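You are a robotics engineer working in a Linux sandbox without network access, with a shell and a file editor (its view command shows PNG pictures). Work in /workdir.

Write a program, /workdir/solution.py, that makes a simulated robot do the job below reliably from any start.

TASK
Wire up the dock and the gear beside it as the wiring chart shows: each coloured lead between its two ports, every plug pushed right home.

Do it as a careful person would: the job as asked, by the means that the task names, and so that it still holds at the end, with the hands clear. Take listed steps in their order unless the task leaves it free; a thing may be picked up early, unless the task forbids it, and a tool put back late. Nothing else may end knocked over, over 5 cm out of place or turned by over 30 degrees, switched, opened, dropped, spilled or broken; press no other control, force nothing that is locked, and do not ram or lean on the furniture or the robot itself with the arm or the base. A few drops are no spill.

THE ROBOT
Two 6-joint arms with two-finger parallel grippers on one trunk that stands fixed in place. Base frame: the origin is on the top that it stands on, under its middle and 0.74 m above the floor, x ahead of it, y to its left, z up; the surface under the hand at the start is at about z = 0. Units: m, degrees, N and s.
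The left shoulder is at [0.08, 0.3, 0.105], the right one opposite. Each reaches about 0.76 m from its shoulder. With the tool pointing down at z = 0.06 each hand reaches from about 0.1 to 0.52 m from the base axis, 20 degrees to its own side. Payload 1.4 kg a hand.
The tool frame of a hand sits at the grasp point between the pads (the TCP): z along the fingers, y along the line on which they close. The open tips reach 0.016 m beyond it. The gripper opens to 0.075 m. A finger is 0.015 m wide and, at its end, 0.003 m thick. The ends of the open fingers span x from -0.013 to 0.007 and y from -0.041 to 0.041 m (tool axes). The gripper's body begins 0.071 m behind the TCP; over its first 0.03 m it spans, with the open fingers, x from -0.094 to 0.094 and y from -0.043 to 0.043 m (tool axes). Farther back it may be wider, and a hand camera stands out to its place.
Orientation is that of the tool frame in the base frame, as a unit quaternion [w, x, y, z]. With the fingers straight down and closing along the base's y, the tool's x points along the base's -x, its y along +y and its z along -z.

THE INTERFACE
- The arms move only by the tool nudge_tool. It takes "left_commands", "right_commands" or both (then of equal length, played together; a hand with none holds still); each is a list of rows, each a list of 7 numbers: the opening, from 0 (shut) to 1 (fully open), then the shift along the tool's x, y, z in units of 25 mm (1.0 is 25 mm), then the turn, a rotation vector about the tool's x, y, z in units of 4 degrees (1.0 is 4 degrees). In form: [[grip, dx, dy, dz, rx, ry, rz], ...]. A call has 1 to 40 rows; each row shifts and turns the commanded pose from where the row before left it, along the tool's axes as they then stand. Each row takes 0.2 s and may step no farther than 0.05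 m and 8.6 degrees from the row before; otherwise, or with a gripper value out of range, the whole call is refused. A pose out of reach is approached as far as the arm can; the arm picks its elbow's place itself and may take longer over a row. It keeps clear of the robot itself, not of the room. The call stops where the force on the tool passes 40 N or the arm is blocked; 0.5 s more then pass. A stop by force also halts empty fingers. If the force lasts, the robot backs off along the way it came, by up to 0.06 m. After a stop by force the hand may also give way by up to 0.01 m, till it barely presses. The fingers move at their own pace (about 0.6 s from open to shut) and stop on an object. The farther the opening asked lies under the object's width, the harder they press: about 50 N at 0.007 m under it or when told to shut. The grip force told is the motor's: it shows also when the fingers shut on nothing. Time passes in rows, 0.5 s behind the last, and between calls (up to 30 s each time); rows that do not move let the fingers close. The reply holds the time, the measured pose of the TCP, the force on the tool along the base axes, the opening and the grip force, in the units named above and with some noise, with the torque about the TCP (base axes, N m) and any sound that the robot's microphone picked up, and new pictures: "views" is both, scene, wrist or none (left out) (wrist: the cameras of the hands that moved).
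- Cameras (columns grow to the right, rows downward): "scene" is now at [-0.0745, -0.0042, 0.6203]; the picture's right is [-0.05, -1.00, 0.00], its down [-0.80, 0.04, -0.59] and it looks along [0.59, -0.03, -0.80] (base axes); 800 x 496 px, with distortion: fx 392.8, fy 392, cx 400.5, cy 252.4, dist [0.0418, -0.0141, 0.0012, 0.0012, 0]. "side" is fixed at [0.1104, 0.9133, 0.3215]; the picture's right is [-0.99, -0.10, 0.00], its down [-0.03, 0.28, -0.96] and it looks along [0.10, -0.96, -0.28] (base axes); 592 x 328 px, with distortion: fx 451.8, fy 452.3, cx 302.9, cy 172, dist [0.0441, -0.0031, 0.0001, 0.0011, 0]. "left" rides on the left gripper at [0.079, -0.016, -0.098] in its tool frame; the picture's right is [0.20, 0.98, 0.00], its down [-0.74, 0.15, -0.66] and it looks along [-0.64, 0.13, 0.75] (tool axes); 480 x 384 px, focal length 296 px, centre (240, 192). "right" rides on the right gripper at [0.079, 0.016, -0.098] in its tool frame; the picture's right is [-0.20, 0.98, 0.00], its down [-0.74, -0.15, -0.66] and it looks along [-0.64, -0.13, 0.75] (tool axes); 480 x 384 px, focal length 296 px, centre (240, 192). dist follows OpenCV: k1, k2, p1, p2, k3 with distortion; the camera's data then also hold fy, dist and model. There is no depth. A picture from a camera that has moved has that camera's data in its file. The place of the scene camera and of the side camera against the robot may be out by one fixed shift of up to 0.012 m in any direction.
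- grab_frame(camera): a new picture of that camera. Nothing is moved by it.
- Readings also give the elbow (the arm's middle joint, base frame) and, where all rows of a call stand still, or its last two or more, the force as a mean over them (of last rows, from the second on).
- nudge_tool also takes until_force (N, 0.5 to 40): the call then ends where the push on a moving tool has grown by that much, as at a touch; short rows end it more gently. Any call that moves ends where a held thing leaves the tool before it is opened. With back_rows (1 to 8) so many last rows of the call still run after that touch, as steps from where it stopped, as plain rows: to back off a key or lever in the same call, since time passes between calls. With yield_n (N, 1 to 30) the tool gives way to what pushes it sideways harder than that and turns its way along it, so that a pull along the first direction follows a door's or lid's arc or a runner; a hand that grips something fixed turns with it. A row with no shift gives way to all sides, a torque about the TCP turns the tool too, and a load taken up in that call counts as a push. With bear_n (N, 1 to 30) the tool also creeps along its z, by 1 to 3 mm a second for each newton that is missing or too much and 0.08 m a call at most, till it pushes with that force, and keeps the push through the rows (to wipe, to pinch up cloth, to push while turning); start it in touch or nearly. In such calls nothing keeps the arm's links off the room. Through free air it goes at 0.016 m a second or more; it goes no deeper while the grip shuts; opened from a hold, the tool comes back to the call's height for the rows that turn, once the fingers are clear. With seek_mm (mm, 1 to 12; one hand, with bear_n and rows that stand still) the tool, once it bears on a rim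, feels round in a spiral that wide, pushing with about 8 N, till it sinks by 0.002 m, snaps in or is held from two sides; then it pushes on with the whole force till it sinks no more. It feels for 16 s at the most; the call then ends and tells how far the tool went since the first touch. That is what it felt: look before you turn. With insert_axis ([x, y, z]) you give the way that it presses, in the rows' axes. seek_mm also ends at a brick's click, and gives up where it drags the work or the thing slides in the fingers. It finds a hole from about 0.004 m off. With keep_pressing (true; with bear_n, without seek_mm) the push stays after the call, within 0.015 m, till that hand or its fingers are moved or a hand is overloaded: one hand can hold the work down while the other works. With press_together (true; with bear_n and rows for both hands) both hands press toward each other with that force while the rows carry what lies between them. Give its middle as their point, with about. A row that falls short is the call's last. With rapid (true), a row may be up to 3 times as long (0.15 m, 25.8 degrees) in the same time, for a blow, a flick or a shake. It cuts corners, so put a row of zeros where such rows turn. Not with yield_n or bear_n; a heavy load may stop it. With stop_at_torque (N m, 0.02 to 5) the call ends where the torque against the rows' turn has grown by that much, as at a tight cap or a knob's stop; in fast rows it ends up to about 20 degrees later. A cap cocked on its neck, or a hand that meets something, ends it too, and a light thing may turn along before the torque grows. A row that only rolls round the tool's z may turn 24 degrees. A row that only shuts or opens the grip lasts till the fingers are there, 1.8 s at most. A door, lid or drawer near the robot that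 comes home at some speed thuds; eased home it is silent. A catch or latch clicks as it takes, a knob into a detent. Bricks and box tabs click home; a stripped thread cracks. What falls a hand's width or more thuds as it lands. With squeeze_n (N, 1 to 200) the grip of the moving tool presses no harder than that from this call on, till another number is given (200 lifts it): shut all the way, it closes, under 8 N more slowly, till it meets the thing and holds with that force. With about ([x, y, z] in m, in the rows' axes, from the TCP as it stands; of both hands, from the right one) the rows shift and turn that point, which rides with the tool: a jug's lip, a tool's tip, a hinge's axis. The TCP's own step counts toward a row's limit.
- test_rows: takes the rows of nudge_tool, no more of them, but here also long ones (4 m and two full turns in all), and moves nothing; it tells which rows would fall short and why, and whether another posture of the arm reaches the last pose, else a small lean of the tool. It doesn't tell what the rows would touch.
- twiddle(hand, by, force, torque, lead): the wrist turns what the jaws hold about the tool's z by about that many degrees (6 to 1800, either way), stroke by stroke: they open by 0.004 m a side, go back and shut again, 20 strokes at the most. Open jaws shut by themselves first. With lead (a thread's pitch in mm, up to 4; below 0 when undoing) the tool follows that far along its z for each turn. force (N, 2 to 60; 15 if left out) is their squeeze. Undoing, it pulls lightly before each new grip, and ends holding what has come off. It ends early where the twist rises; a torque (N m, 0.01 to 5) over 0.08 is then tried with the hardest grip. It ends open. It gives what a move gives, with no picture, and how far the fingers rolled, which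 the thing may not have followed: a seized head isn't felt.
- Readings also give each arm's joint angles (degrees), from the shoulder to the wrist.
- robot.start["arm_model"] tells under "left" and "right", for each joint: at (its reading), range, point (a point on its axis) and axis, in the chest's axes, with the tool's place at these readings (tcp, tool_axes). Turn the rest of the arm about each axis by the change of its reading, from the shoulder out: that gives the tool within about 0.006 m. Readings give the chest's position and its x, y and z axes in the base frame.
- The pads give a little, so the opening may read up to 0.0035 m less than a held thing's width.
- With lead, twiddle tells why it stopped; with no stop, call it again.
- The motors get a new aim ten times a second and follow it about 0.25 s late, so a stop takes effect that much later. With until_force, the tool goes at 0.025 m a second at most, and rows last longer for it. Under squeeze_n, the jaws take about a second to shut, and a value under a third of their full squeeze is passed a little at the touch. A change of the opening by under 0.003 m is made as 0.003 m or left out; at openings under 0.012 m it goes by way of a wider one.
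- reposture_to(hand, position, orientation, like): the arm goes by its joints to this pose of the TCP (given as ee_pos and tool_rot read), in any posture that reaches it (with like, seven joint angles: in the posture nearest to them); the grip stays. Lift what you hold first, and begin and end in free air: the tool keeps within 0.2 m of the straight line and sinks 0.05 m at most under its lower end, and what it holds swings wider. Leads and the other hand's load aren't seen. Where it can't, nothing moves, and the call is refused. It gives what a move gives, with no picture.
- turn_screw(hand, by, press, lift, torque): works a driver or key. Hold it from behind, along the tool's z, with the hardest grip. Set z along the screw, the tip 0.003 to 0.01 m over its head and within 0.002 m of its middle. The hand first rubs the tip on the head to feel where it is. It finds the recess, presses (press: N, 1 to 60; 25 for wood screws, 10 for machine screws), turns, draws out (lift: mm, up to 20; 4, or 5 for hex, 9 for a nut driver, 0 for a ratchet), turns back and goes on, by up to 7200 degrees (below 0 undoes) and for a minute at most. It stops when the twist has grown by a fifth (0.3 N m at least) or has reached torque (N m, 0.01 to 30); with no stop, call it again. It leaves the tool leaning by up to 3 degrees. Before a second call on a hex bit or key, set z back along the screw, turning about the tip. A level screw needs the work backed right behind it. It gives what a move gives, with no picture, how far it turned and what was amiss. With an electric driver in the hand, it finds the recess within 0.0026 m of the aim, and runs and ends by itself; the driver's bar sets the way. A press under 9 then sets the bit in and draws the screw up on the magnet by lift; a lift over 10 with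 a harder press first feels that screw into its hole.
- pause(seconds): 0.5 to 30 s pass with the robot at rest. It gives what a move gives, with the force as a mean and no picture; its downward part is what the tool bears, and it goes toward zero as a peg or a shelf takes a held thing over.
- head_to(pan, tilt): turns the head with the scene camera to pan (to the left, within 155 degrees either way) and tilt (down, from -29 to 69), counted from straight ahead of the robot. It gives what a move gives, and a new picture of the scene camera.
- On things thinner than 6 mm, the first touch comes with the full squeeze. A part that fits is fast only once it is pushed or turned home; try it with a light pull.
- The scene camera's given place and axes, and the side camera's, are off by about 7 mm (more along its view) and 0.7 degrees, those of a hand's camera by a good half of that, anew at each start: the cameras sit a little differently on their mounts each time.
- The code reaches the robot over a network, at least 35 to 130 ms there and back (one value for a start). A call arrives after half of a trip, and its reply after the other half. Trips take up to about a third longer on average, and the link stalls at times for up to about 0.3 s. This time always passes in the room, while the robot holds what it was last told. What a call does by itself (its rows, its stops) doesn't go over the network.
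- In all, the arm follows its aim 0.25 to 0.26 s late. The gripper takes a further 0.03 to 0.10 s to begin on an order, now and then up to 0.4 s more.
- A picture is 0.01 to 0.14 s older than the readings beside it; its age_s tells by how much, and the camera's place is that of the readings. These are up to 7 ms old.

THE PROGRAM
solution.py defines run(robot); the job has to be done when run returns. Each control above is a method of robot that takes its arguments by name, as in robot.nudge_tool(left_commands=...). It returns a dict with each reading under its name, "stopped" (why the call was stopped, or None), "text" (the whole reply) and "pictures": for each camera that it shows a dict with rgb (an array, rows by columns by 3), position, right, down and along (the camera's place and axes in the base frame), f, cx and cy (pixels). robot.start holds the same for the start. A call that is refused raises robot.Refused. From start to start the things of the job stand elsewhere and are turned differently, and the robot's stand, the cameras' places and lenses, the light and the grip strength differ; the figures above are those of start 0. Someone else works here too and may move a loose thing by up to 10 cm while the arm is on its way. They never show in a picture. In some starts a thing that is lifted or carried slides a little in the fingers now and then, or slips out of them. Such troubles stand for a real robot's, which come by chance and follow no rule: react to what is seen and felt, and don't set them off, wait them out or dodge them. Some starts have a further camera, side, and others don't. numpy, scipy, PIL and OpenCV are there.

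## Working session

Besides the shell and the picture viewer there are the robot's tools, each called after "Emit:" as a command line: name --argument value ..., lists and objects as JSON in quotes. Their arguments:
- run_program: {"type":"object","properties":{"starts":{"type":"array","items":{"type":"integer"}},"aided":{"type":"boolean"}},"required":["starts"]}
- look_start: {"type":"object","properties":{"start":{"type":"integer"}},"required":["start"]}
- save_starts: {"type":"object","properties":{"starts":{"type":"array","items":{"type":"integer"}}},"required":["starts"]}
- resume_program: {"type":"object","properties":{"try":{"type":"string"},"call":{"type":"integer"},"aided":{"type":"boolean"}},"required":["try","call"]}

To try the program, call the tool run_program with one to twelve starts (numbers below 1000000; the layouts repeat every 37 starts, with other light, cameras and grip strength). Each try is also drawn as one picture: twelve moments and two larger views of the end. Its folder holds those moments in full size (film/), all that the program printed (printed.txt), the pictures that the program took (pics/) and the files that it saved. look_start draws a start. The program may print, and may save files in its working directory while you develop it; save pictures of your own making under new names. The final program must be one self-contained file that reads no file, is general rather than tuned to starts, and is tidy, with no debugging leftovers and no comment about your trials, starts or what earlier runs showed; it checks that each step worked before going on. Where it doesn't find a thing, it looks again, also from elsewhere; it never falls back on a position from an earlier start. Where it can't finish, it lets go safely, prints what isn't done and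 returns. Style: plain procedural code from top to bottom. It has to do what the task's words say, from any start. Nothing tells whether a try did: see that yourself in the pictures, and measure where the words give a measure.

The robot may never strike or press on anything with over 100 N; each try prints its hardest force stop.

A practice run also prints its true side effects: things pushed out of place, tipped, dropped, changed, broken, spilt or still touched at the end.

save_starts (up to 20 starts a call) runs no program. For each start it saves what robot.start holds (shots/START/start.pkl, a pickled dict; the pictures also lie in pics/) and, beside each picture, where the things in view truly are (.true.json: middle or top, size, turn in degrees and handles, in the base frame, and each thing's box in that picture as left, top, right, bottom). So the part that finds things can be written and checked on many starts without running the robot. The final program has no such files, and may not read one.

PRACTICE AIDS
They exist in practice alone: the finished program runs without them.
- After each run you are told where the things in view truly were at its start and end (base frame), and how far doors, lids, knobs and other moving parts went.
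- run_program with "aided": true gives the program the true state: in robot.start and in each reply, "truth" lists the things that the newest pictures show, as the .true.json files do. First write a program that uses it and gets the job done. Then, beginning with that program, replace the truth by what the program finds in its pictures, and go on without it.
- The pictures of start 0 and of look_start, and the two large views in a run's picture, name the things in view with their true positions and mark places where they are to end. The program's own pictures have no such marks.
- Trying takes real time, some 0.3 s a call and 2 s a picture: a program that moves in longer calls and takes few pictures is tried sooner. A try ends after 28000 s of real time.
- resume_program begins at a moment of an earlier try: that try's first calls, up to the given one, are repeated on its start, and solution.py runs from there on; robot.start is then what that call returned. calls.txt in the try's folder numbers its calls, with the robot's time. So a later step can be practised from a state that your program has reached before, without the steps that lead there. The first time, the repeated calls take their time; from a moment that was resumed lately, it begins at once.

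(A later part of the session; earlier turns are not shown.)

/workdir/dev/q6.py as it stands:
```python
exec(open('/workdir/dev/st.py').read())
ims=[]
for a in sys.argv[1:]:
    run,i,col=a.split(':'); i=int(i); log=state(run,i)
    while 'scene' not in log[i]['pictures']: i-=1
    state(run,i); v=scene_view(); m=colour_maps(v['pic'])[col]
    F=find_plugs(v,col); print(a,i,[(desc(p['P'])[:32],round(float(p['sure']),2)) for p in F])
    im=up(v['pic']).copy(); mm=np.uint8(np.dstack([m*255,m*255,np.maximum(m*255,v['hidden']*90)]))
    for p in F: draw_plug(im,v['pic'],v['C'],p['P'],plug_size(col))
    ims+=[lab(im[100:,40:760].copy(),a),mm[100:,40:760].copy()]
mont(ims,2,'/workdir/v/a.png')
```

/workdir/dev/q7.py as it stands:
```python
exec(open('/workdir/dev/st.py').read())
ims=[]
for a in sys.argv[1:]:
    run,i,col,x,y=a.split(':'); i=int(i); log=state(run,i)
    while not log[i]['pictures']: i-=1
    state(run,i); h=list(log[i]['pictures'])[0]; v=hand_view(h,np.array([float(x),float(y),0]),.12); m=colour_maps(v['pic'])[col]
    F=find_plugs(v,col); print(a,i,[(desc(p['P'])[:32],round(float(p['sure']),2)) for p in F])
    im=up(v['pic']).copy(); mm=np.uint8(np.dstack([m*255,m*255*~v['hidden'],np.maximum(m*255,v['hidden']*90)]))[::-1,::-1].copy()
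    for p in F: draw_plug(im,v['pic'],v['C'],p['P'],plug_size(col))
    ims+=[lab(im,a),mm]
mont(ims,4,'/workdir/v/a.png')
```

View /workdir/v/a.png

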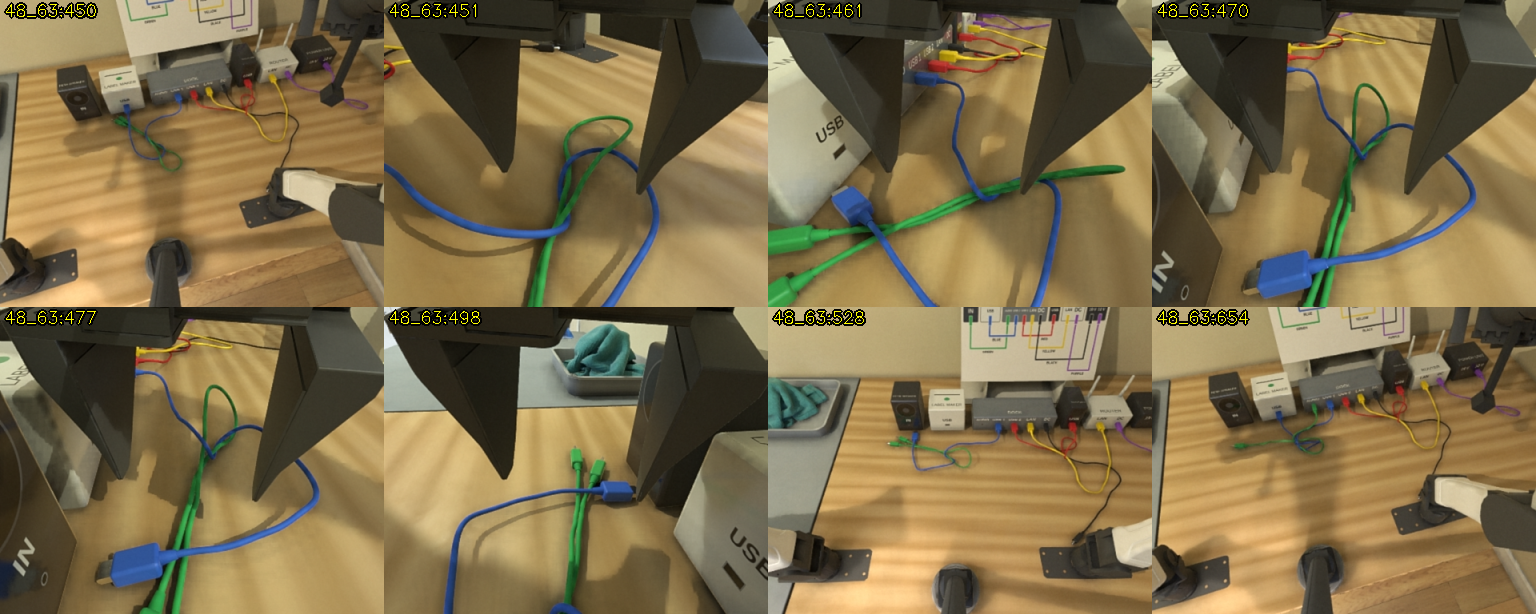

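Emit:
run_program --starts '[40,55,71,56,58,49,67,44,46,64,43,48]'

```text
start 40: the program ran to its end; ended at 1330 s after 968 calls; force stops 1, the hardest at 44 N; side effects: none; picture: runs/049_start40/film.png
truly, at the start (base frame, m): green lead middle [0.385, 0.005, 0.003]; green plug middle [0.369, 0.124, 0.006], turned 30.0 degrees; green plug middle [0.418, 0.144, 0.006], turned 30.0 degrees; blue lead middle [0.289, 0.261, 0.003]; blue plug middle [0.353, 0.394, 0.006], turned -35.0 degrees; blue plug middle [0.39, 0.357, 0.006], turned -35.0 degrees; red lead middle [0.391, -0.224, 0.003]; red plug middle [0.393, -0.098, 0.006], turned 15.0 degrees; red plug middle [0.445, -0.092, 0.006], turned 15.0 degrees; yellow lead middle [0.176, -0.288, 0.003]; yellow plug middle [0.196, -0.141, 0.007], turned -18.0 degrees; yellow plug middle [0.243, -0.164, 0.007], turned -18.0 degrees; black lead middle [0.185, -0.455, 0.003]; black plug middle [0.221, -0.312, 0.007], turned -24.0 degrees; black plug middle [0.266, -0.341, 0.007], turned -24.0 degrees; purple lead middle [0.389, -0.458, 0.003]
truly, at the end (base frame, m): green lead middle [0.331, 0.152, 0.012]; green plug middle [0.458, 0.245, 0.03], turned -90.0 degrees; green plug middle [0.458, 0.015, 0.03], turned -90.0 degrees; blue lead middle [0.32, 0.04, 0.012]; blue plug middle [0.455, 0.125, 0.03], turned -90.0 degrees; blue plug middle [0.456, -0.035, 0.03], turned -90.0 degrees; red lead middle [0.323, -0.185, 0.011]; red plug middle [0.455, -0.085, 0.03], turned -90.0 degrees; red plug middle [0.455, -0.267, 0.03], turned -90.0 degrees; yellow lead middle [0.358, -0.229, 0.019]; yellow plug middle [0.457, -0.135, 0.03], turned -90.0 degrees; yellow plug middle [0.458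, -0.352, 0.03], turned -90.0 degrees; black lead middle [0.34, -0.343, 0.013]; black plug middle [0.455, -0.186, 0.031], turned -87.0 degrees; black plug middle [0.456, -0.496, 0.03], turned -91.0 degrees; purple lead middle [0.319, -0.48, 0.012]

start 55: the program ran to its end; ended at 1726 s after 1409 calls; force stops 1, the hardest at 47 N; side effects: none; picture: runs/049_start55/film.png
truly, at the start (base frame, m): green lead middle [0.329, 0.164, 0.003]; green plug middle [0.4, 0.296, 0.006], turned -38.0 degrees; green plug middle [0.436, 0.257, 0.006], turned -38.0 degrees; blue lead middle [0.165, 0.102, 0.003]; blue plug middle [0.154, 0.248, 0.006], turned -6.0 degrees; blue plug middle [0.205, 0.235, 0.006], turned -6.0 degrees; red lead middle [0.441, -0.154, 0.003]; red plug middle [0.404, -0.027, 0.006], turned 27.0 degrees; red plug middle [0.454, -0.011, 0.006], turned 26.0 degrees; yellow lead middle [0.22, -0.19, 0.003]; yellow plug middle [0.203, -0.038, 0.007], turned -16.0 degrees; yellow plug middle [0.251, -0.06, 0.007], turned -16.0 degrees; black lead middle [0.138, -0.416, 0.003]; black plug middle [0.137, -0.269, 0.007], turned -10.0 degrees; black plug middle [0.187, -0.286, 0.007], turned -10.0 degrees; purple lead middle [0.32, -0.52, 0.003]
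truly, at the end (base frame, m): green lead middle [0.326, 0.13, 0.013]; green plug middle [0.458, 0.245, 0.03], turned -90.0 degrees; green plug middle [0.458, 0.015, 0.03], turned -90.0 degrees; blue lead middle [0.355, 0.043, 0.013]; blue plug middle [0.455, 0.124, 0.03], turned -89.0 degrees; blue plug middle [0.455, -0.035, 0.03], turned -90.0 degrees; red lead middle [0.369, -0.207, 0.01]; red plug middle [0.455, -0.267, 0.03], turned -90.0 degrees; red plug middle [0.455, -0.085, 0.029], turned -90.0 degrees; yellow lead middle [0.331, -0.262, 0.012]; yellow plug middle [0.457, -0.135, 0.029], turned -90.0 degrees; yellow plug middle [0.457, -0.352, 0.03], turned -90.0 degrees; black lead middle [0.241, -0.458, 0.009]; black plug middle [0.126, -0.272, 0.007], turned 18.0 degrees; black plug middle [0.456, -0.496, 0.03], turned -90.0 degrees; purple lead middle [0.319, -0.486, 0.012]
Not done: the black lead is not in the DC port of the dock

start 71: the program ran to its end; ended at 997 s after 700 calls; force stops 1, the hardest at 40 N; side effects: none; picture: runs/049_start71/film.png
truly, at the start (base frame, m): green lead middle [0.376, 0.283, 0.003]; green plug middle [0.401, 0.43, 0.006], turned -21.0 degrees; green plug middle [0.449, 0.406, 0.006], turned -18.0 degrees; blue lead middle [0.373, 0.324, 0.005]; blue plug middle [0.289, 0.444, 0.006], turned 21.0 degrees; blue plug middle [0.34, 0.459, 0.006], turned 25.0 degrees; red lead middle [0.437, -0.065, 0.003]; red plug middle [0.385, 0.051, 0.006], turned 39.0 degrees; red plug middle [0.431, 0.078, 0.006], turned 39.0 degrees; yellow lead middle [0.309, -0.175, 0.003]; yellow plug middle [0.3, -0.027, 0.007], turned -6.0 degrees; yellow plug middle [0.35, -0.04, 0.007], turned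 -6.0 degrees; black lead middle [0.421, -0.5, 0.003]; black plug middle [0.365, -0.364, 0.007], turned 12.0 degrees; black plug middle [0.418, -0.361, 0.007], turned 12.0 degrees; purple lead middle [0.437, -0.349, 0.029]
truly, at the end (base frame, m): green lead middle [0.349, 0.227, 0.013]; green plug middle [0.458, 0.345, 0.03], turned -11.0 degrees; green plug middle [0.458, 0.115, 0.03], turned -90.0 degrees; blue lead middle [0.377, 0.214, 0.026]; blue plug middle [0.456, 0.225, 0.03], turned -90.0 degrees; blue plug middle [0.455, 0.065, 0.03], turned -90.0 degrees; red lead middle [0.346, -0.092, 0.013]; red plug middle [0.455, 0.015, 0.03], turned -90.0 degrees; red plug middle [0.455, -0.167, 0.031], turned -90.0 degrees; yellow lead middle [0.33, -0.158, 0.013]; yellow plug middle [0.457, -0.035, 0.03], turned -90.0 degrees; yellow plug middle [0.457, -0.252, 0.03], turned -90.0 degrees; black lead middle [0.341, -0.253, 0.014]; black plug middle [0.456, -0.085, 0.03], turned -90.0 degrees; black plug middle [0.456, -0.396, 0.03], turned -90.0 degrees; purple lead middle [0.345, -0.382, 0.017]

start 56: the program ran to its end; ended at 837 s after 631 calls; force stops 0; side effects: none; picture: runs/049_start56/film.png
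truly, at the start (base frame, m): green lead middle [0.296, 0.341, 0.003]; green plug middle [0.344, 0.483, 0.006], turned -26.0 degrees; green plug middle [0.385, 0.451, 0.006], turned -30.0 degrees; blue lead middle [0.236, 0.31, 0.004]; blue plug middle [0.173, 0.444, 0.006], turned 15.0 degrees; blue plug middle [0.226, 0.448, 0.006], turned 14.0 degrees; red lead middle [0.374, -0.07, 0.003]; red plug middle [0.358, 0.075, 0.006], turned -4.0 degrees; red plug middle [0.409, 0.064, 0.006], turned -4.0 degrees; yellow lead middle [0.225, 0.038, 0.003]; yellow plug middle [0.209, 0.189, 0.007], turned -22.0 degrees; yellow plug middle [0.254, 0.162, 0.007], turned -22.0 degrees; black lead middle [0.202, -0.196, 0.003]; black plug middle [0.151, -0.059, 0.007], turned 10.0 degrees; black plug middle [0.204, -0.057, 0.007], turned 10.0 degrees; purple lead middle [0.442, -0.322, 0.003]
truly, at the end (base frame, m): green lead middle [0.326, 0.326, 0.014]; green plug middle [0.458, 0.445, 0.03], turned -90.0 degrees; green plug middle [0.458, 0.215, 0.03], turned -90.0 degrees; blue lead middle [0.32, 0.238, 0.012]; blue plug middle [0.456, 0.325, 0.03], turned -90.0 degrees; blue plug middle [0.456, 0.165, 0.03], turned -90.0 degrees; red lead middle [0.322, 0.017, 0.011]; red plug middle [0.455, 0.115, 0.03], turned -90.0 degrees; red plug middle [0.455, -0.067, 0.03], turned -90.0 degrees; yellow lead middle [0.328, -0.062, 0.013]; yellow plug middle [0.458, 0.065, 0.03], turned -90.0 degrees; yellow plug middle [0.458, -0.152, 0.03], turned -90.0 degrees; black lead middle [0.339, -0.142, 0.014]; black plug middle [0.456, 0.015, 0.03], turned -89.0 degrees; black plug middle [0.456, -0.296, 0.03], turned -90.0 degrees; purple lead middle [0.319, -0.27, 0.012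]

start 58: the program ran to its end; ended at 1395 s after 948 calls; force stops 0; side effects: none; picture: runs/049_start58/film.png
truly, at the start (base frame, m): green lead middle [0.409, 0.238, 0.004]; green plug middle [0.333, 0.309, 0.006], turned 87.0 degrees; green plug middle [0.326, 0.368, 0.006], turned 49.0 degrees; blue lead middle [0.26, -0.062, 0.003]; blue plug middle [0.195, 0.073, 0.006], turned 8.0 degrees; blue plug middle [0.247, 0.072, 0.006], turned 8.0 degrees; red lead middle [0.367, -0.407, 0.003]; red plug middle [0.35, -0.282, 0.006], turned 25.0 degrees; red plug middle [0.401, -0.267, 0.006], turned 25.0 degrees; yellow lead middle [0.257, -0.311, 0.003]; yellow plug middle [0.203, -0.173, 0.007], turned 11.0 degrees; yellow plug middle [0.255, -0.17, 0.007], turned 11.0 degrees; black lead middle [0.124, -0.526, 0.003]; black plug middle [0.197, -0.407, 0.007], turned -20.0 degrees; purple lead middle [0.432, -0.58, 0.003]; purple plug middle [0.399, -0.441, 0.007], turned 12.0 degrees
truly, at the end (base frame, m): green lead middle [0.367, 0.027, 0.023]; green plug middle [0.458, 0.145, 0.03], turned -90.0 degrees; green plug middle [0.458, -0.085, 0.03], turned -90.0 degrees; blue lead middle [0.322, -0.072, 0.013]; blue plug middle [0.455, 0.025, 0.03], turned -90.0 degrees; blue plug middle [0.456, -0.135, 0.03], turned -90.0 degrees; red lead middle [0.325, -0.261, 0.012]; red plug middle [0.455, -0.185, 0.03], turned -90.0 degrees; red plug middle [0.455, -0.367, 0.03], turned -90.0 degrees; yellow lead middle [0.328, -0.341, 0.011]; yellow plug middle [0.458, -0.235, 0.03], turned -90.0 degrees; yellow plug middle [0.457, -0.452, 0.03], turned -90.0 degrees; black lead middle [0.415, -0.445, 0.02]; black plug middle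 [0.456, -0.596, 0.03], turned -90.0 degrees; black plug middle [0.456, -0.285, 0.03], turned -89.0 degrees; purple lead middle [0.319, -0.574, 0.011]

start 49: the program ran to its end; ended at 977 s after 692 calls; force stops 1, the hardest at 50 N; side effects: none; picture: runs/049_start49/film.png
truly, at the start (base frame, m): green lead middle [0.41, 0.149, 0.005]; green plug middle [0.461, 0.238, 0.006], turned 0.0 degrees; green plug middle [0.513, 0.23, 0.006], turned 0.0 degrees; blue lead middle [0.349, 0.009, 0.003]; blue plug middle [0.242, 0.11, 0.006], turned 37.0 degrees; blue plug middle [0.289, 0.135, 0.006], turned 37.0 degrees; red lead middle [0.311, -0.276, 0.003]; red plug middle [0.357, -0.137, 0.006], turned -30.0 degrees; red plug middle [0.399, -0.17, 0.006], turned -27.0 degrees; yellow lead middle [0.281, -0.32, 0.004]; yellow plug middle [0.227, -0.182, 0.007], turned 12.0 degrees; yellow plug middle [0.28, -0.178, 0.007], turned 14.0 degrees; black lead middle [0.101, -0.488, 0.003]; black plug middle [0.156, -0.352, 0.007], turned -32.0 degrees; black plug middle [0.196, -0.386, 0.007], turned -32.0 degrees; purple lead middle [0.321, -0.629, 0.003]
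truly, at the end (base frame, m): green lead middle [0.37, 0.043, 0.017]; green plug middle [0.458, 0.145, 0.03], turned -90.0 degrees; green plug middle [0.458, -0.085, 0.03], turned -90.0 degrees; blue lead middle [0.32, -0.062, 0.012]; blue plug middle [0.455, 0.025, 0.03], turned -90.0 degrees; blue plug middle [0.455, -0.135, 0.03], turned -90.0 degrees; red lead middle [0.357, -0.307, 0.015]; red plug middle [0.455, -0.185, 0.03], turned -90.0 degrees; red plug middle [0.455, -0.367, 0.03], turned -90.0 degrees; yellow lead middle [0.341, -0.351, 0.015]; yellow plug middle [0.458, -0.235, 0.03], turned -90.0 degrees; yellow plug middle [0.457, -0.452, 0.03], turned -90.0 degrees; black lead middle [0.383, -0.45, 0.013]; black plug middle [0.456, -0.596, 0.03], turned -90.0 degrees; black plug middle [0.456, -0.285, 0.03], turned -89.0 degrees; purple lead middle [0.319, -0.586, 0.011]

start 67: the program ran to its end; ended at 737 s after 533 calls; force stops 0; side effects: none; picture: runs/049_start67/film.png
truly, at the start (base frame, m): green lead middle [0.36, 0.164, 0.003]; green plug middle [0.396, 0.309, 0.006], turned -24.0 degrees; green plug middle [0.44, 0.281, 0.006], turned -24.0 degrees; blue lead middle [0.109, -0.011, 0.003]; blue plug middle [0.111, 0.136, 0.006], turned -11.0 degrees; blue plug middle [0.161, 0.119, 0.006], turned -11.0 degrees; red lead middle [0.395, -0.153, 0.003]; red plug middle [0.332, -0.021, 0.006], turned 16.0 degrees; red plug middle [0.384, -0.015, 0.006], turned 16.0 degrees; yellow lead middle [0.308, -0.2, 0.003]; yellow plug middle [0.224, -0.077, 0.007], turned 24.0 degrees; yellow plug middle [0.275, -0.063, 0.007], turned 24.0 degrees; black lead middle [0.219, -0.369, 0.003]; black plug middle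 [0.197, -0.224, 0.007], turned -1.0 degrees; black plug middle [0.249, -0.233, 0.007], turned -1.0 degrees; purple lead middle [0.338, -0.513, 0.003]
truly, at the end (base frame, m): green lead middle [0.326, 0.126, 0.014]; green plug middle [0.458, 0.245, 0.03], turned -90.0 degrees; green plug middle [0.458, 0.015, 0.03], turned -90.0 degrees; blue lead middle [0.32, 0.039, 0.012]; blue plug middle [0.455, 0.125, 0.03], turned -90.0 degrees; blue plug middle [0.455, -0.035, 0.03], turned -90.0 degrees; red lead middle [0.391, -0.2, 0.012]; red plug middle [0.456, -0.085, 0.03], turned -90.0 degrees; red plug middle [0.455, -0.267, 0.03], turned -91.0 degrees; yellow lead middle [0.332, -0.261, 0.013]; yellow plug middle [0.458, -0.135, 0.03], turned -90.0 degrees; yellow plug middle [0.458, -0.352, 0.03], turned -90.0 degrees; black lead middle [0.34, -0.344, 0.013]; black plug middle [0.456, -0.185, 0.03], turned -90.0 degrees; black plug middle [0.456, -0.496, 0.03], turned -90.0 degrees; purple lead middle [0.319, -0.486, 0.011]

start 44: the program ran to its end; ended at 1821 s after 2008 calls; force stops 0; side effects: none; picture: runs/049_start44/film.png
truly, at the start (base frame, m): green lead middle [0.418, 0.015, 0.003]; green plug middle [0.381, 0.16, 0.006], turned 4.0 degrees; green plug middle [0.434, 0.156, 0.006], turned 4.0 degrees; blue lead middle [0.137, 0.02, 0.003]; blue plug middle [0.102, 0.163, 0.006], turned 4.0 degrees; blue plug middle [0.154, 0.158, 0.006], turned 4.0 degrees; red lead middle [0.279, -0.169, 0.003]; red plug middle [0.329, -0.031, 0.006], turned -30.0 degrees; red plug middle [0.37, -0.064, 0.006], turned -30.0 degrees; yellow lead middle [0.277, -0.283, 0.005]; yellow plug middle [0.237, -0.141, 0.007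], turned 5.0 degrees; yellow plug middle [0.29, -0.142, 0.007], turned 6.0 degrees; black lead middle [0.234, -0.369, 0.003]; black plug middle [0.136, -0.258, 0.007], turned 33.0 degrees; black plug middle [0.185, -0.241, 0.007], turned 29.0 degrees; purple lead middle [0.425, -0.46, 0.003]
truly, at the end (base frame, m): green lead middle [0.349, 0.128, 0.012]; green plug middle [0.458, 0.015, 0.03], turned -90.0 degrees; green plug middle [0.458, 0.245, 0.03], turned -90.0 degrees; blue lead middle [0.32, 0.038, 0.013]; blue plug middle [0.456, 0.125, 0.03], turned -90.0 degrees; blue plug middle [0.456, -0.035, 0.03], turned -90.0 degrees; red lead middle [0.321, -0.18, 0.014]; red plug middle [0.455, -0.085, 0.03], turned -90.0 degrees; red plug middle [0.456, -0.267, 0.03], turned -90.0 degrees; yellow lead middle [0.361, -0.275, 0.017]; yellow plug middle [0.457, -0.135, 0.03], turned -90.0 degrees; yellow plug middle [0.458, -0.352, 0.03], turned -90.0 degrees; black lead middle [0.372, -0.333, 0.017]; black plug middle [0.456, -0.185, 0.03], turned -90.0 degrees; black plug middle [0.456, -0.496, 0.03], turned -91.0 degrees; purple lead middle [0.319, -0.472, 0.011]

start 46: the program ran to its end; ended at 725 s after 550 calls; force stops 0; side effects: none; picture: runs/049_start46/film.png
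truly, at the start (base frame, m): green lead middle [0.357, 0.145, 0.003]; green plug middle [0.358, 0.264, 0.006], turned 15.0 degrees; green plug middle [0.41, 0.27, 0.006], turned 15.0 degrees; blue lead middle [0.231, 0.329, 0.003]; blue plug middle [0.287, 0.464, 0.006], turned -33.0 degrees; blue plug middle [0.327, 0.43, 0.006], turned -33.0 degrees; red lead middle [0.421, -0.085, 0.003]; red plug middle [0.352, 0.036, 0.006], turned 31.0 degrees; red plug middle [0.4, 0.056, 0.006], turned 31.0 degrees; yellow lead middle [0.258, -0.167, 0.003]; yellow plug middle [0.21, -0.026, 0.007], turned 9.0 degrees; yellow plug middle [0.263, -0.026, 0.007], turned 9.0 degrees; black lead middle [0.239, -0.349, 0.003]; black plug middle [0.155, -0.229, 0.007], turned 25.0 degrees; black plug middle [0.205, -0.214, 0.007], turned 25.0 degrees; purple lead middle [0.426, -0.408, 0.003]
truly, at the end (base frame, m): green lead middle [0.343, 0.252, 0.012]; green plug middle [0.458, 0.345, 0.03], turned -90.0 degrees; green plug middle [0.458, 0.115, 0.03], turned -90.0 degrees; blue lead middle [0.32, 0.138, 0.012]; blue plug middle [0.456, 0.225, 0.03], turned -90.0 degrees; blue plug middle [0.456, 0.065, 0.03], turned -90.0 degrees; red lead middle [0.396, -0.106, 0.013]; red plug middle [0.455, 0.015, 0.03], turned -90.0 degrees; red plug middle [0.455, -0.167, 0.03], turned -90.0 degrees; yellow lead middle [0.334, -0.163, 0.014]; yellow plug middle [0.457, -0.035, 0.03], turned -90.0 degrees; yellow plug middle [0.458, -0.252, 0.03], turned -90.0 degrees; black lead middle [0.34, -0.243, 0.013]; black plug middle [0.456, -0.085, 0.03], turned -90.0 degrees; black plug middle [0.456, -0.396, 0.03], turned -90.0 degrees; purple lead middle [0.319, -0.376, 0.012]

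start 64: the program ran to its end; ended at 3123 s after 1764 calls; force stops 1, the hardest at 40 N; side effects: none; picture: runs/049_start64/film.png
truly, at the start (base frame, m): green lead middle [0.399, 0.123, 0.003]; green plug middle [0.332, 0.256, 0.006], turned 17.0 degrees; green plug middle [0.385, 0.264, 0.006], turned 17.0 degrees; blue lead middle [0.169, 0.108, 0.003]; blue plug middle [0.154, 0.254, 0.006], turned -4.0 degrees; blue plug middle [0.205, 0.242, 0.006], turned -4.0 degrees; red lead middle [0.431, -0.189, 0.024]; red plug middle [0.358, -0.073, 0.006], turned 30.0 degrees; red plug middle [0.407, -0.054, 0.006], turned 30.0 degrees; yellow lead middle [0.288, -0.104, 0.003]; yellow plug middle [0.238, 0.036, 0.007], turned 9.0 degrees; yellow plug middle [0.291, 0.037, 0.007], turned 9.0 degrees; black lead middle [0.391, -0.291, 0.003]; black plug middle [0.361, -0.147, 0.007], turned 2.0 degrees; black plug middle [0.413, -0.154, 0.007], turned 2.0 degrees; purple lead middle [0.433, -0.407, 0.003]
truly, at the end (base frame, m): green lead middle [0.326, 0.227, 0.012]; green plug middle [0.458, 0.345, 0.03], turned -89.0 degrees; green plug middle [0.458, 0.115, 0.03], turned -90.0 degrees; blue lead middle [0.32, 0.15, 0.013]; blue plug middle [0.455, 0.225, 0.031], turned -90.0 degrees; blue plug middle [0.455, 0.065, 0.03], turned -90.0 degrees; red lead middle [0.343, -0.123, 0.014]; red plug middle [0.455, 0.015, 0.03], turned 90.0 degrees; red plug middle [0.455, -0.167, 0.03], turned -90.0 degrees; yellow lead middle [0.28, -0.091, 0.003]; yellow plug middle [0.217, 0.035, 0.007], turned 15.0 degrees; yellow plug middle [0.234, 0.044, 0.007], turned 28.0 degrees; black lead middle [0.342, -0.223, 0.015]; black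 plug middle [0.456, -0.085, 0.029], turned -90.0 degrees; black plug middle [0.455, -0.395, 0.03], turned -93.0 degrees; purple lead middle [0.321, -0.356, 0.012]
Not done: the yellow lead is not in the LAN port of the dock
Not done: the yellow lead is not in the LAN port of the router

start 43: the program ran to its end; ended at 752 s after 515 calls; force stops 0; side effects: none; picture: runs/049_start43/film.png
truly, at the start (base frame, m): green lead middle [0.424, 0.275, 0.003]; green plug middle [0.361, 0.404, 0.006], turned 26.0 degrees; green plug middle [0.412, 0.419, 0.006], turned 26.0 degrees; blue lead middle [0.31, 0.387, 0.003]; blue plug middle [0.299, 0.533, 0.006], turned -5.0 degrees; blue plug middle [0.35, 0.52, 0.006], turned -5.0 degrees; red lead middle [0.294, -0.002, 0.004]; red plug middle [0.361, 0.131, 0.006], turned -33.0 degrees; red plug middle [0.393, 0.089, 0.006], turned -35.0 degrees; yellow lead middle [0.231, 0.015, 0.004]; yellow plug middle [0.184, 0.156, 0.007], turned 9.0 degrees; yellow plug middle [0.237, 0.155, 0.007], turned 8.0 degrees; black lead middle [0.286, -0.266, 0.004]; black plug middle [0.209, -0.139, 0.007], turned 18.0 degrees; black plug middle [0.262, -0.13, 0.007], turned 20.0 degrees; purple lead middle [0.249, -0.238, 0.004]
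truly, at the end (base frame, m): green lead middle [0.375, 0.294, 0.011]; green plug middle [0.458, 0.445, 0.03], turned -90.0 degrees; green plug middle [0.458, 0.215, 0.03], turned -91.0 degrees; blue lead middle [0.332, 0.22, 0.012]; blue plug middle [0.455, 0.325, 0.03], turned -89.0 degrees; blue plug middle [0.455, 0.165, 0.03], turned -90.0 degrees; red lead middle [0.381, -0.038, 0.023]; red plug middle [0.455, 0.115, 0.03], turned -90.0 degrees; red plug middle [0.455, -0.067, 0.03], turned -90.0 degrees; yellow lead middle [0.325, -0.046, 0.013]; yellow plug middle [0.458, 0.065, 0.03], turned -90.0 degrees; yellow plug middle [0.458, -0.152, 0.03], turned -90.0 degrees; black lead middle [0.344, -0.16, 0.012]; black plug middle [0.456, 0.015, 0.03], turned -89.0 degrees; black plug middle [0.456, -0.296, 0.03], turned -90.0 degrees; purple lead middle [0.328, -0.242, 0.013]

start 48: the program ran to its end; ended at 803 s after 701 calls; force stops 0; side effects: none; picture: runs/049_start48/film.png
truly, at the start (base frame, m): green lead middle [0.247, 0.149, 0.003]; green plug middle [0.147, 0.252, 0.006], turned -4.0 degrees; green plug middle [0.199, 0.241, 0.006], turned -4.0 degrees; blue lead middle [0.265, 0.283, 0.003]; blue plug middle [0.289, 0.428, 0.006], turned -23.0 degrees; blue plug middle [0.333, 0.4, 0.006], turned -23.0 degrees; red lead middle [0.294, -0.071, 0.003]; red plug middle [0.285, 0.075, 0.006], turned -6.0 degrees; red plug middle [0.335, 0.061, 0.006], turned -6.0 degrees; yellow lead middle [0.15, -0.156, 0.003]; yellow plug middle [0.145, -0.007, 0.007], turned -8.0 degrees; yellow plug middle [0.195, -0.022, 0.007], turned -8.0 degrees; black lead middle [0.267, -0.362, 0.004]; black plug middle [0.185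, -0.237, 0.007], turned 23.0 degrees; black plug middle [0.237, -0.228, 0.007], turned 22.0 degrees; purple lead middle [0.352, -0.448, 0.004]
truly, at the end (base frame, m): green lead middle [0.283, 0.208, 0.014]; green plug middle [0.408, 0.345, 0.03], turned -90.0 degrees; green plug middle [0.408, 0.115, 0.03], turned -90.0 degrees; blue lead middle [0.274, 0.119, 0.012]; blue plug middle [0.405, 0.225, 0.03], turned -90.0 degrees; blue plug middle [0.405, 0.065, 0.03], turned -90.0 degrees; red lead middle [0.286, -0.089, 0.013]; red plug middle [0.406, 0.015, 0.03], turned -90.0 degrees; red plug middle [0.406, -0.167, 0.03], turned -90.0 degrees; yellow lead middle [0.281, -0.158, 0.016]; yellow plug middle [0.408, -0.035, 0.03], turned -90.0 degrees; yellow plug middle [0.408, -0.252, 0.03], turned -90.0 degrees; black lead middle [0.307, -0.259, 0.018]; black plug middle [0.406, -0.085, 0.03], turned -89.0 degrees; black plug middle [0.406, -0.396, 0.029], turned -90.0 degrees; purple lead middle [0.316, -0.334, 0.022]
```

```bash
cd /workdir; ./an 49_55 | cut -c1-330; ./an 49_64 | cut -c1-420
```

```text
== 049_start55 plain 10
166 black(-335,-166,97) Lr167 t000 R- Lr174(-350,-175,107) DRAG- PASS- DRAG-
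246 red(-25,84,114) Lr247 PASS- t000 POP255 F40255 t000 DRAG(-19,86,115) Lr262(-20,88,115) PASS- DRAG- ?5=inf ?5=inf
280 yellow(-17,-46,17) Lr283c1 t150 NOSNAP310[7,-0,-2] anewT inr5T@324p1
330 black(-349,-170,104) Lr331 PASS- reach t- DRAG(-350,-175,107) Lr335(-349,-176,107) PASS- DRAG-
382 red(-22,86,95) Lr383 PASS- t032 POP390 DRAG(-71,19,44) Lr394(-16,95,92) PASS- t018 POP400 DRAG(-71,25,44) Lr404(-112,-11,19) t182 NOSNAP432[3,-0,0] NOSNAP452[4,2,0] anewT inr7T@465p3 ?4=inf ?4=inf ?5=inf ?5=inf
483 yellow(-112,-149,-8) Lr484c99 t150 R150 inr5F@580p13 Lr592(-136,-46,12) t150 inr5T@618p1
707 blue(-315,343,96) Ll708 reach t- PASS- t000 t000 DRAG(-323,346,96) Ll727(-322,345,111) t173 PASS(-169,196,-90) Ll737(-172,242,157)c0x79 t170 PASS(-181,199,30) Ll747(-192,212,109) t170 PASS(-193,178,-90) Ll757(-210,204,-155)c49x66x80 t020 DRAG(-169,286,-109) Ll767(-166,362,-154)c102x28 t020 DRAG(-123,287,110) Ll777(-148,228,-
859 black(-349,-169,104) Lr860 PASS- reach t- DRAG(-350,-176,107) Lr864(-350,-176,107) PASS- reach t- DRAG(-350,-176,107) Lr868(-350,-175,107) PASS- DRAG-
873 black(-348,-171,104) Ll877-
882 black(-226,545,167) Ll886-
891 black(-348,-170,104) Ll895-
900 None
906 FOLLOW green(-34,213,-2) Ll907(-16,209,-3)c26x16 t027 DRAG(-99,216,-5) Ll916(-88,201,-19) t107 inl2T@942p1 ?2=2.2 ?2=1.8 NOSNAP964[13,1,0] anewF PRESS2 ?2=3.1 ?2=3.0 NOSNAP986[11,1,-0] anewF PRESS2 ?2=4.0 ?2=3.8 NOSNAP1008[11,1,0] anewF POP1009 PRESS2 ?2=inf
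1035 green(-143,89,-37) Lr1038c85 t110 R107 inr2T@1090p5
== 049_start64 plain 4
66 purple(-52,-266,117) Lr67c71x22x26 t012 t015 DRAG(-80,-369,66) Lr83(-112,-367,117)c6 t121 R120 BLOCK113 inr11T@115p1
195 green(-133,192,80) Ll196 t109 R108 F40226 inl0T@229p1
278 blue(-326,255,90) Ll279 reach t- PASS- t021 DRAG(-302,159,101) Ll291(-293,162,98)c0x-8 DRAG- t170 PASS(-169,196,-90) Ll301(-176,218,174) t170 PASS(-192,222,60) Ll312(-181,249,135) t192 PASS(-199,196,-90) Ll322(-198,242,167)c6 t170 PASS(-162,252,60) Ll332(-156,265,110)c0x-8 t016 DRAG(-120,223,137) Ll341(-87,235,103) t191 R170 inl1T@387p3
433 black(-29,-173,26) Lr434c0x-9x51x55 t019 DRAG(-129,-229,27) Lr443(-106,-268,-32)c56x30x34 t023 DRAG(-197,-220,-27) Lr452(-198,-248,-54)c83x30x34 t120 R118 inr10T@485p1
491 red(-61,-65,64) Lr492c21 PASS- t019 DRAG(-79,-142,71) Lr501(-85,-129,89) t168 inr7T@526p1
532 red(-121,-97,73) Lr533c0x78 t111 Lr540c0x93x97 ROLL90.0 t112 PASS(-155,0,0) Lr550(-164,13,63) t201 Lr557(-159,18,63) ROLL-30.0 t169 inr4T@583p1
591 None
596 yellow(-253,42,121) Lr600-
605 None
605 FOLLOW None
659 SEARCH None ?5=inf NOSNAP689[10,-1,1] anewF PRESS6 ?8=inf ?5=inf ?8=inf
716 yellow(-254,40,121) Lr719-
724 None
724 FOLLOW None Ll730- Ll779-
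781 SEARCH None ?5=inf ?8=inf
801 None
801 FOLLOW None Ll835-
856 SEARCH None ?5=inf ?8=inf
875 None
926 SEARCH None ?5=inf ?8=inf
945 None
945 FOLLOW None Ll948-
998 SEARCH None ?5=inf ?8=inf
1019 None
1019 FOLLOW None Ll1024-
1087 SEARCH None ?5=inf ?8=inf
1106 None
1154 SEARCH None ?5=inf ?8=inf
1175 None
1175 FOLLOW None Ll1180-
1232 SEARCH None ?5=inf ?8=inf
1253 None
1253 FOLLOW None
1310 SEARCH None ?5=inf ?8=inf
1327 None Ll1333-
1395 SEARCH None ?5=inf ?8=inf
1416 None
1416 FOLLOW None
1465 SEARCH None ?5=inf ?8=inf
```

```bash
cd /workdir && rm -f v/a.png; python dev/q6.py 49_64:591:yellow 49_64:596:yellow; cp v/a.png v/b.png; python dev/q7.py 49_64:599:yellow:-.25:.03 49_64:600:yellow:-.25:.03 49_64:719:yellow:-.25:.03 49_64:730:yellow:-.25:.03; W=200 ./lg 49_64 596 600
```

```text
49_64:591:yellow 591 [('[-255.1   39.4    7. ] yaw 122.9', 0.45)]
49_64:596:yellow 596 [('[-253.8   42.5    7. ] yaw 121.7', 0.46)]
49_64:599:yellow:-.25:.03 599 []
49_64:600:yellow:-.25:.03 600 []
49_64:719:yellow:-.25:.03 719 [('[-243.7   37.9    7. ] yaw 123.9', 0.49)]
49_64:730:yellow:-.25:.03 730 [('[-210.3  -80.3    7. ] yaw -86.6', 0.4)]
596 choose_plug -> yellow [-253.8 42.5 7] yaw 121.7 sure 0.46 [5, 8]
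600 look_closely right -> None None
```

View /workdir/v/a.png

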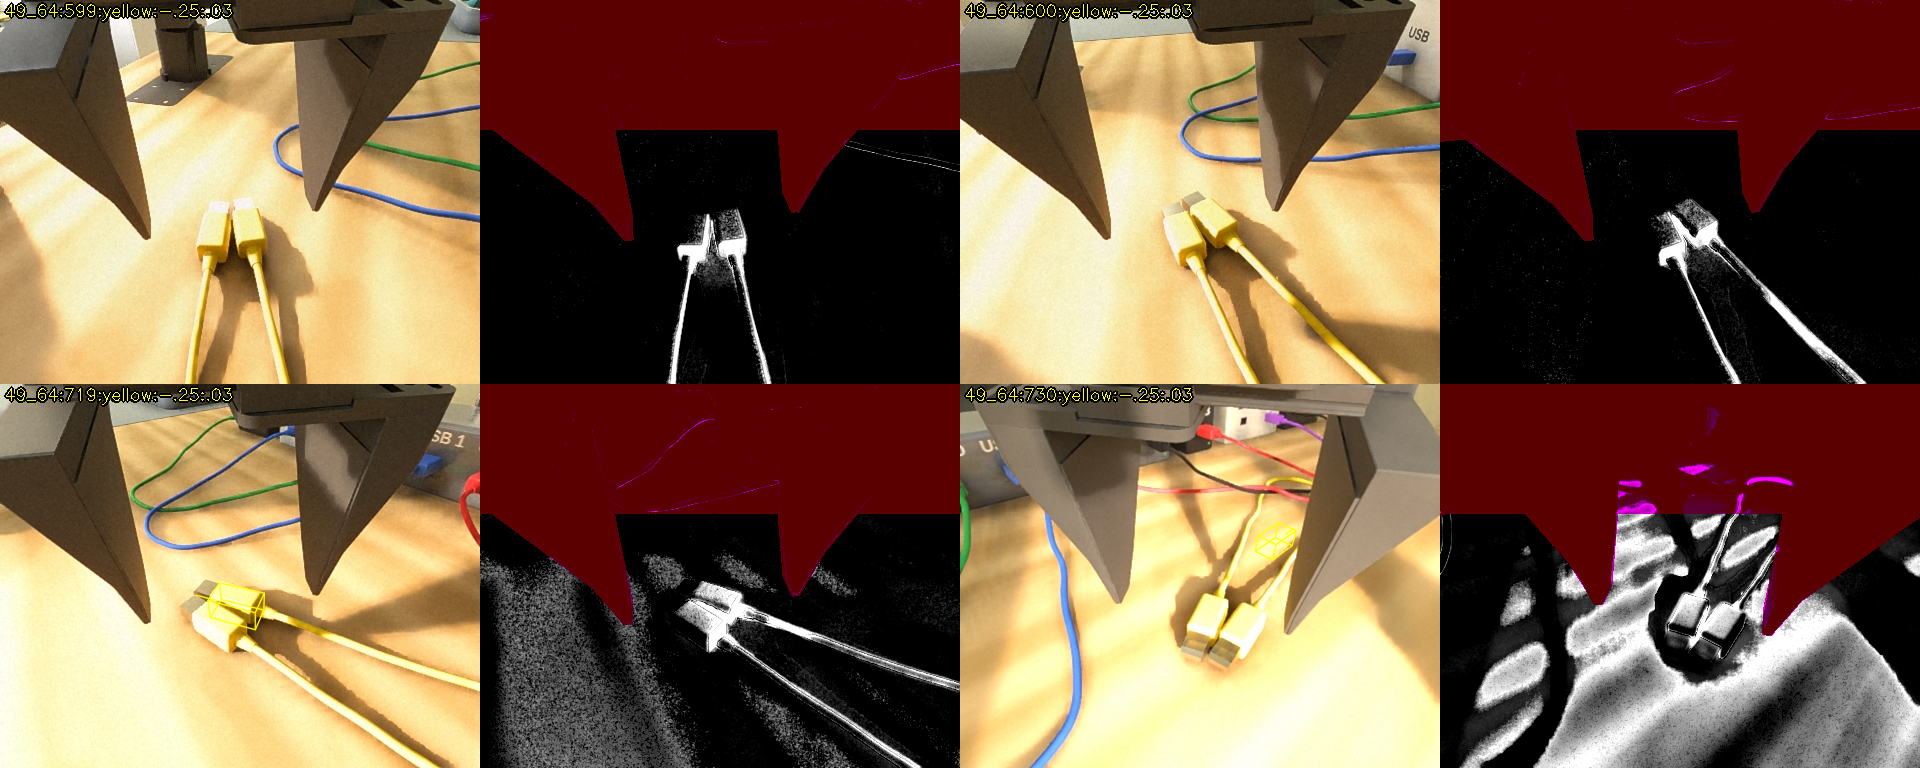

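```bash
cd /workdir && cat src/h_plug.py
```

```text
# ---------------------------------------------------------------- plugs in pictures
# A plug's frame lies in the middle of its body's front: x toward the tip, y across its width.

PLUGS = {  # the body's length, width and height, and the length of the tip
    'audio': (.028, .012, .012, .014), 'usb': (.028, .018, .012, .009), 'lan': (.028, .016, .014, .013), 'dc': (.028, .013, .013, .010)}
COLOURS = ('green', 'blue', 'red', 'yellow', 'black', 'purple')
INKS = np.array([[52, 31, 48], [57, 48, 29], [26, 57, 59], [6, 11, 46], [65, 66, 69], [36, 51, 28]])  # what each takes of red, green and blue
WOOD = np.array([171., 135, 82])
ROUNDING, RELIEF = .002, (.010, .0048, .003)
GLOBE = np.array([rot(v)[2] for v in np.random.default_rng(0).normal(size=(80, 3)) * 2])
RING = np.array([[0, np.cos(a), np.sin(a)] for a in np.arange(10) * np.pi / 5])


def plug_size(colour):
    return PLUGS[PORTS[S['wiring'][colour][0]][2]]


def colour_maps(pic):
    """For each lead's colour, how surely each pixel shows it, from 0 to 1. The desk's wood sets the white balance."""
    if 'maps' not in pic:
        rgb = pic['rgb'].astype(np.float32)
        r, g, b = rgb[::4, ::4].reshape(-1, 3).T
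        wood = (r > g) & (g > b) & (r - b > .3 * r) & (r - b < .68 * r) & (g > .6 * r) & (r > 70) & (r < 250)
        desk = np.median(np.c_[r, g, b][wood], 0) if wood.sum() > 200 else WOOD
        r, g, b = np.moveaxis(rgb * np.float32(np.clip(WOOD / desk * desk[1] / WOOD[1], .85, 1.2)), 2, 0)
        top = np.maximum(np.maximum(r, g), b) + 12
        glare = np.clip((rgb[..., :2].min(2) - 235) / 80, 0, 1)
        tints = {'green': ((g - np.maximum(r, b)) / top, .14, .3), 'blue': (np.minimum(b - r, 3 * (g - r) + 10) / top - (b <= g), .16, .36),
                 'red': ((r - g - abs(g - b)) / top, .27, .45), 'yellow': ((np.minimum(r, g) - b) / top + glare, .45, .24),
                 'purple': ((np.minimum(r, b) - g) / top, .1, .26)}
        maps = pic['maps'] = {colour: np.clip((tint - half) / span + .5, 0, 1) for colour, (tint, half, span) in tints.items()}
        if 'dist' in pic:  # from afar, blue and the wood's orange cancel out at a lead's edges
            maps['blue'] = np.clip(2.2 * cv2.GaussianBlur(maps['blue'], (0, 0), .8), 0, 1)
        warmth = 2 * r - b
        shade = np.percentile(warmth[::4, ::4].ravel()[wood], 12) if wood.sum() > 200 else 150
        around = cv2.morphologyEx(cv2.blur(warmth, (3, 3)), cv2.MORPH_CLOSE, np.ones((17, 17) if 'dist' in pic else (51, 51)))
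        limit = .44 * shade + .22 * np.maximum(around, shade)
        dark = (1 - np.maximum(warmth, g) / limit) / .7
        if 'dist' not in pic:  # from close by, a shadow is as brown as the wood and a black lead is not
            brown = cv2.GaussianBlur((r - b) / top, (0, 0), .6)
            dark = np.minimum(dark, (.86 - brown / (np.median(brown[::4, ::4].ravel()[wood]) if wood.sum() > 200 else .5)) / .3)
            dark = cv2.morphologyEx(dark, cv2.MORPH_OPEN, np.ones((3, 3)))
        maps['black'] = np.clip(dark + .5, 0, 1) * (1 - np.max(list(maps.values()), 0))
    return pic['maps']


def hull_distance(points, pixels):
    """Distance of each pixel from the convex hull of the points, below zero inside."""
    P = points[cv2.convexHull(np.float32(points), returnPoints=False).ravel()]
    edge = np.roll(P, -1, 0) - P
    length = np.hypot(*edge.T) + 1e-9
    ex, ey = edge.T / length
    dx, dy = pixels[:, :1] - P[:, 0], pixels[:, 1:] - P[:, 1]
    out, along = (dx * ey - dy * ex).max(1), dx * ex + dy * ey
    return np.where(out > 0, np.sqrt(((dx * ey - dy * ex) ** 2 + (along - np.clip(along, 0, length)) ** 2).min(1)), out)


def plug_distances(pic, C, P, size, pixels):
    """Distance of each pixel from the plug's body and from its strain relief, and the pixels to a metre there."""
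    length, width, height = size[:3]
    scale = pic['f'] / max((apply(P, [-length / 2, 0, 0]) - C[:3, 3]) @ C[:3, 2], .03)
    core = CORNERS * (np.array([length, width, height]) / 2 - ROUNDING) - [length / 2, 0, 0]
    cone = np.r_[RING * RELIEF[1] - [length, 0, 0], RING * RELIEF[2] - [length + RELIEF[0], 0, 0]]
    seen = project(pic, C, apply(P, np.r_[core, cone]))
    return hull_distance(seen[:8], pixels) - ROUNDING * scale, hull_distance(seen[8:], pixels), scale


def fit_plug(pic, C, colour, P0, spread, hidden=None):
    """Fits the plug's outline to the picture, from P0 and with the given spread of its six freedoms along its level axes."""
    size, shown, free = plug_size(colour), colour_maps(pic)[colour], np.flatnonzero(spread)
    x, level = np.zeros(len(free)), frame(P0[:3, 3], about(2, heading(P0[:, 0])))

    def pose(x):
        return level @ moved(inv(level) @ P0, np.eye(6)[:, free] @ x)
    for band in (.005, .002):
        P = pose(x)
        box = project(pic, C, apply(P, CORNERS * [.028, .016, .014] - [.018, 0, 0]))
        (u0, v0), (u1, v1) = np.int32(np.clip([box.min(0), box.max(0)], 0, np.array(shown.shape[::-1]) - 1))
        stride = 2 if (u1 - u0) * (v1 - v0) * band > 15 else 1
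        pixels = np.mgrid[u0:u1 + 1:stride, v0:v1 + 1:stride].reshape(2, -1).T
        body, relief, scale = plug_distances(pic, C, P, size, pixels)
        cord = project(pic, C, apply(P, np.r_[RING * .004 - [size[0] + RELIEF[0], 0, 0], RING * .008 - [size[0] + .026, 0, 0]]))
        near = abs(np.minimum(body, relief)) < band * scale + 1
        use = near & (hull_distance(cord, pixels) > 0)
        if hidden is not None:
            use &= ~hidden[pixels[:, 1], pixels[:, 0]]
        if use.sum() < 20:
            return None
        pixels, seen, soft = pixels[use], shown[pixels[use, 1], pixels[use, 0]], max(.6, band * scale / 8)

        def misses(x):
            body, relief, _ = plug_distances(pic, C, pose(x), size, pixels)
            return np.r_[(.5 - .5 * np.tanh((np.minimum(body, relief) + .4) / soft / 2) - seen) * stride, x / np.array(spread)[free]]
        fit = least_squares(misses, x, x_scale=np.array([.001] * 3 + [.03] * 3)[free], xtol=1e-3, ftol=1e-3, max_nfev=12)
        x = fit.x
    return dict(P=pose(x), miss=np.abs(fit.fun[:len(seen)]).mean() / stride, share=use.sum() / near.sum())


def finger_mask(hand, near_only=False):
    """The pixels of the hand's newest picture that its fingers cover."""
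    pic, C = S['pic'][hand], S['mount'][hand]
    pieces = [p for p in finger_pieces(S['reply'][hand + '_width']) if not near_only or p[:, 1].sum() * C[1, 3] > 0]
    mask = outline_mask(pic['rgb'].shape, [project(pic, C, p) for p in pieces]) > .2
    mask[255:] = True
    return cv2.dilate(np.uint8(mask), np.ones((3, 3))) > 0
```

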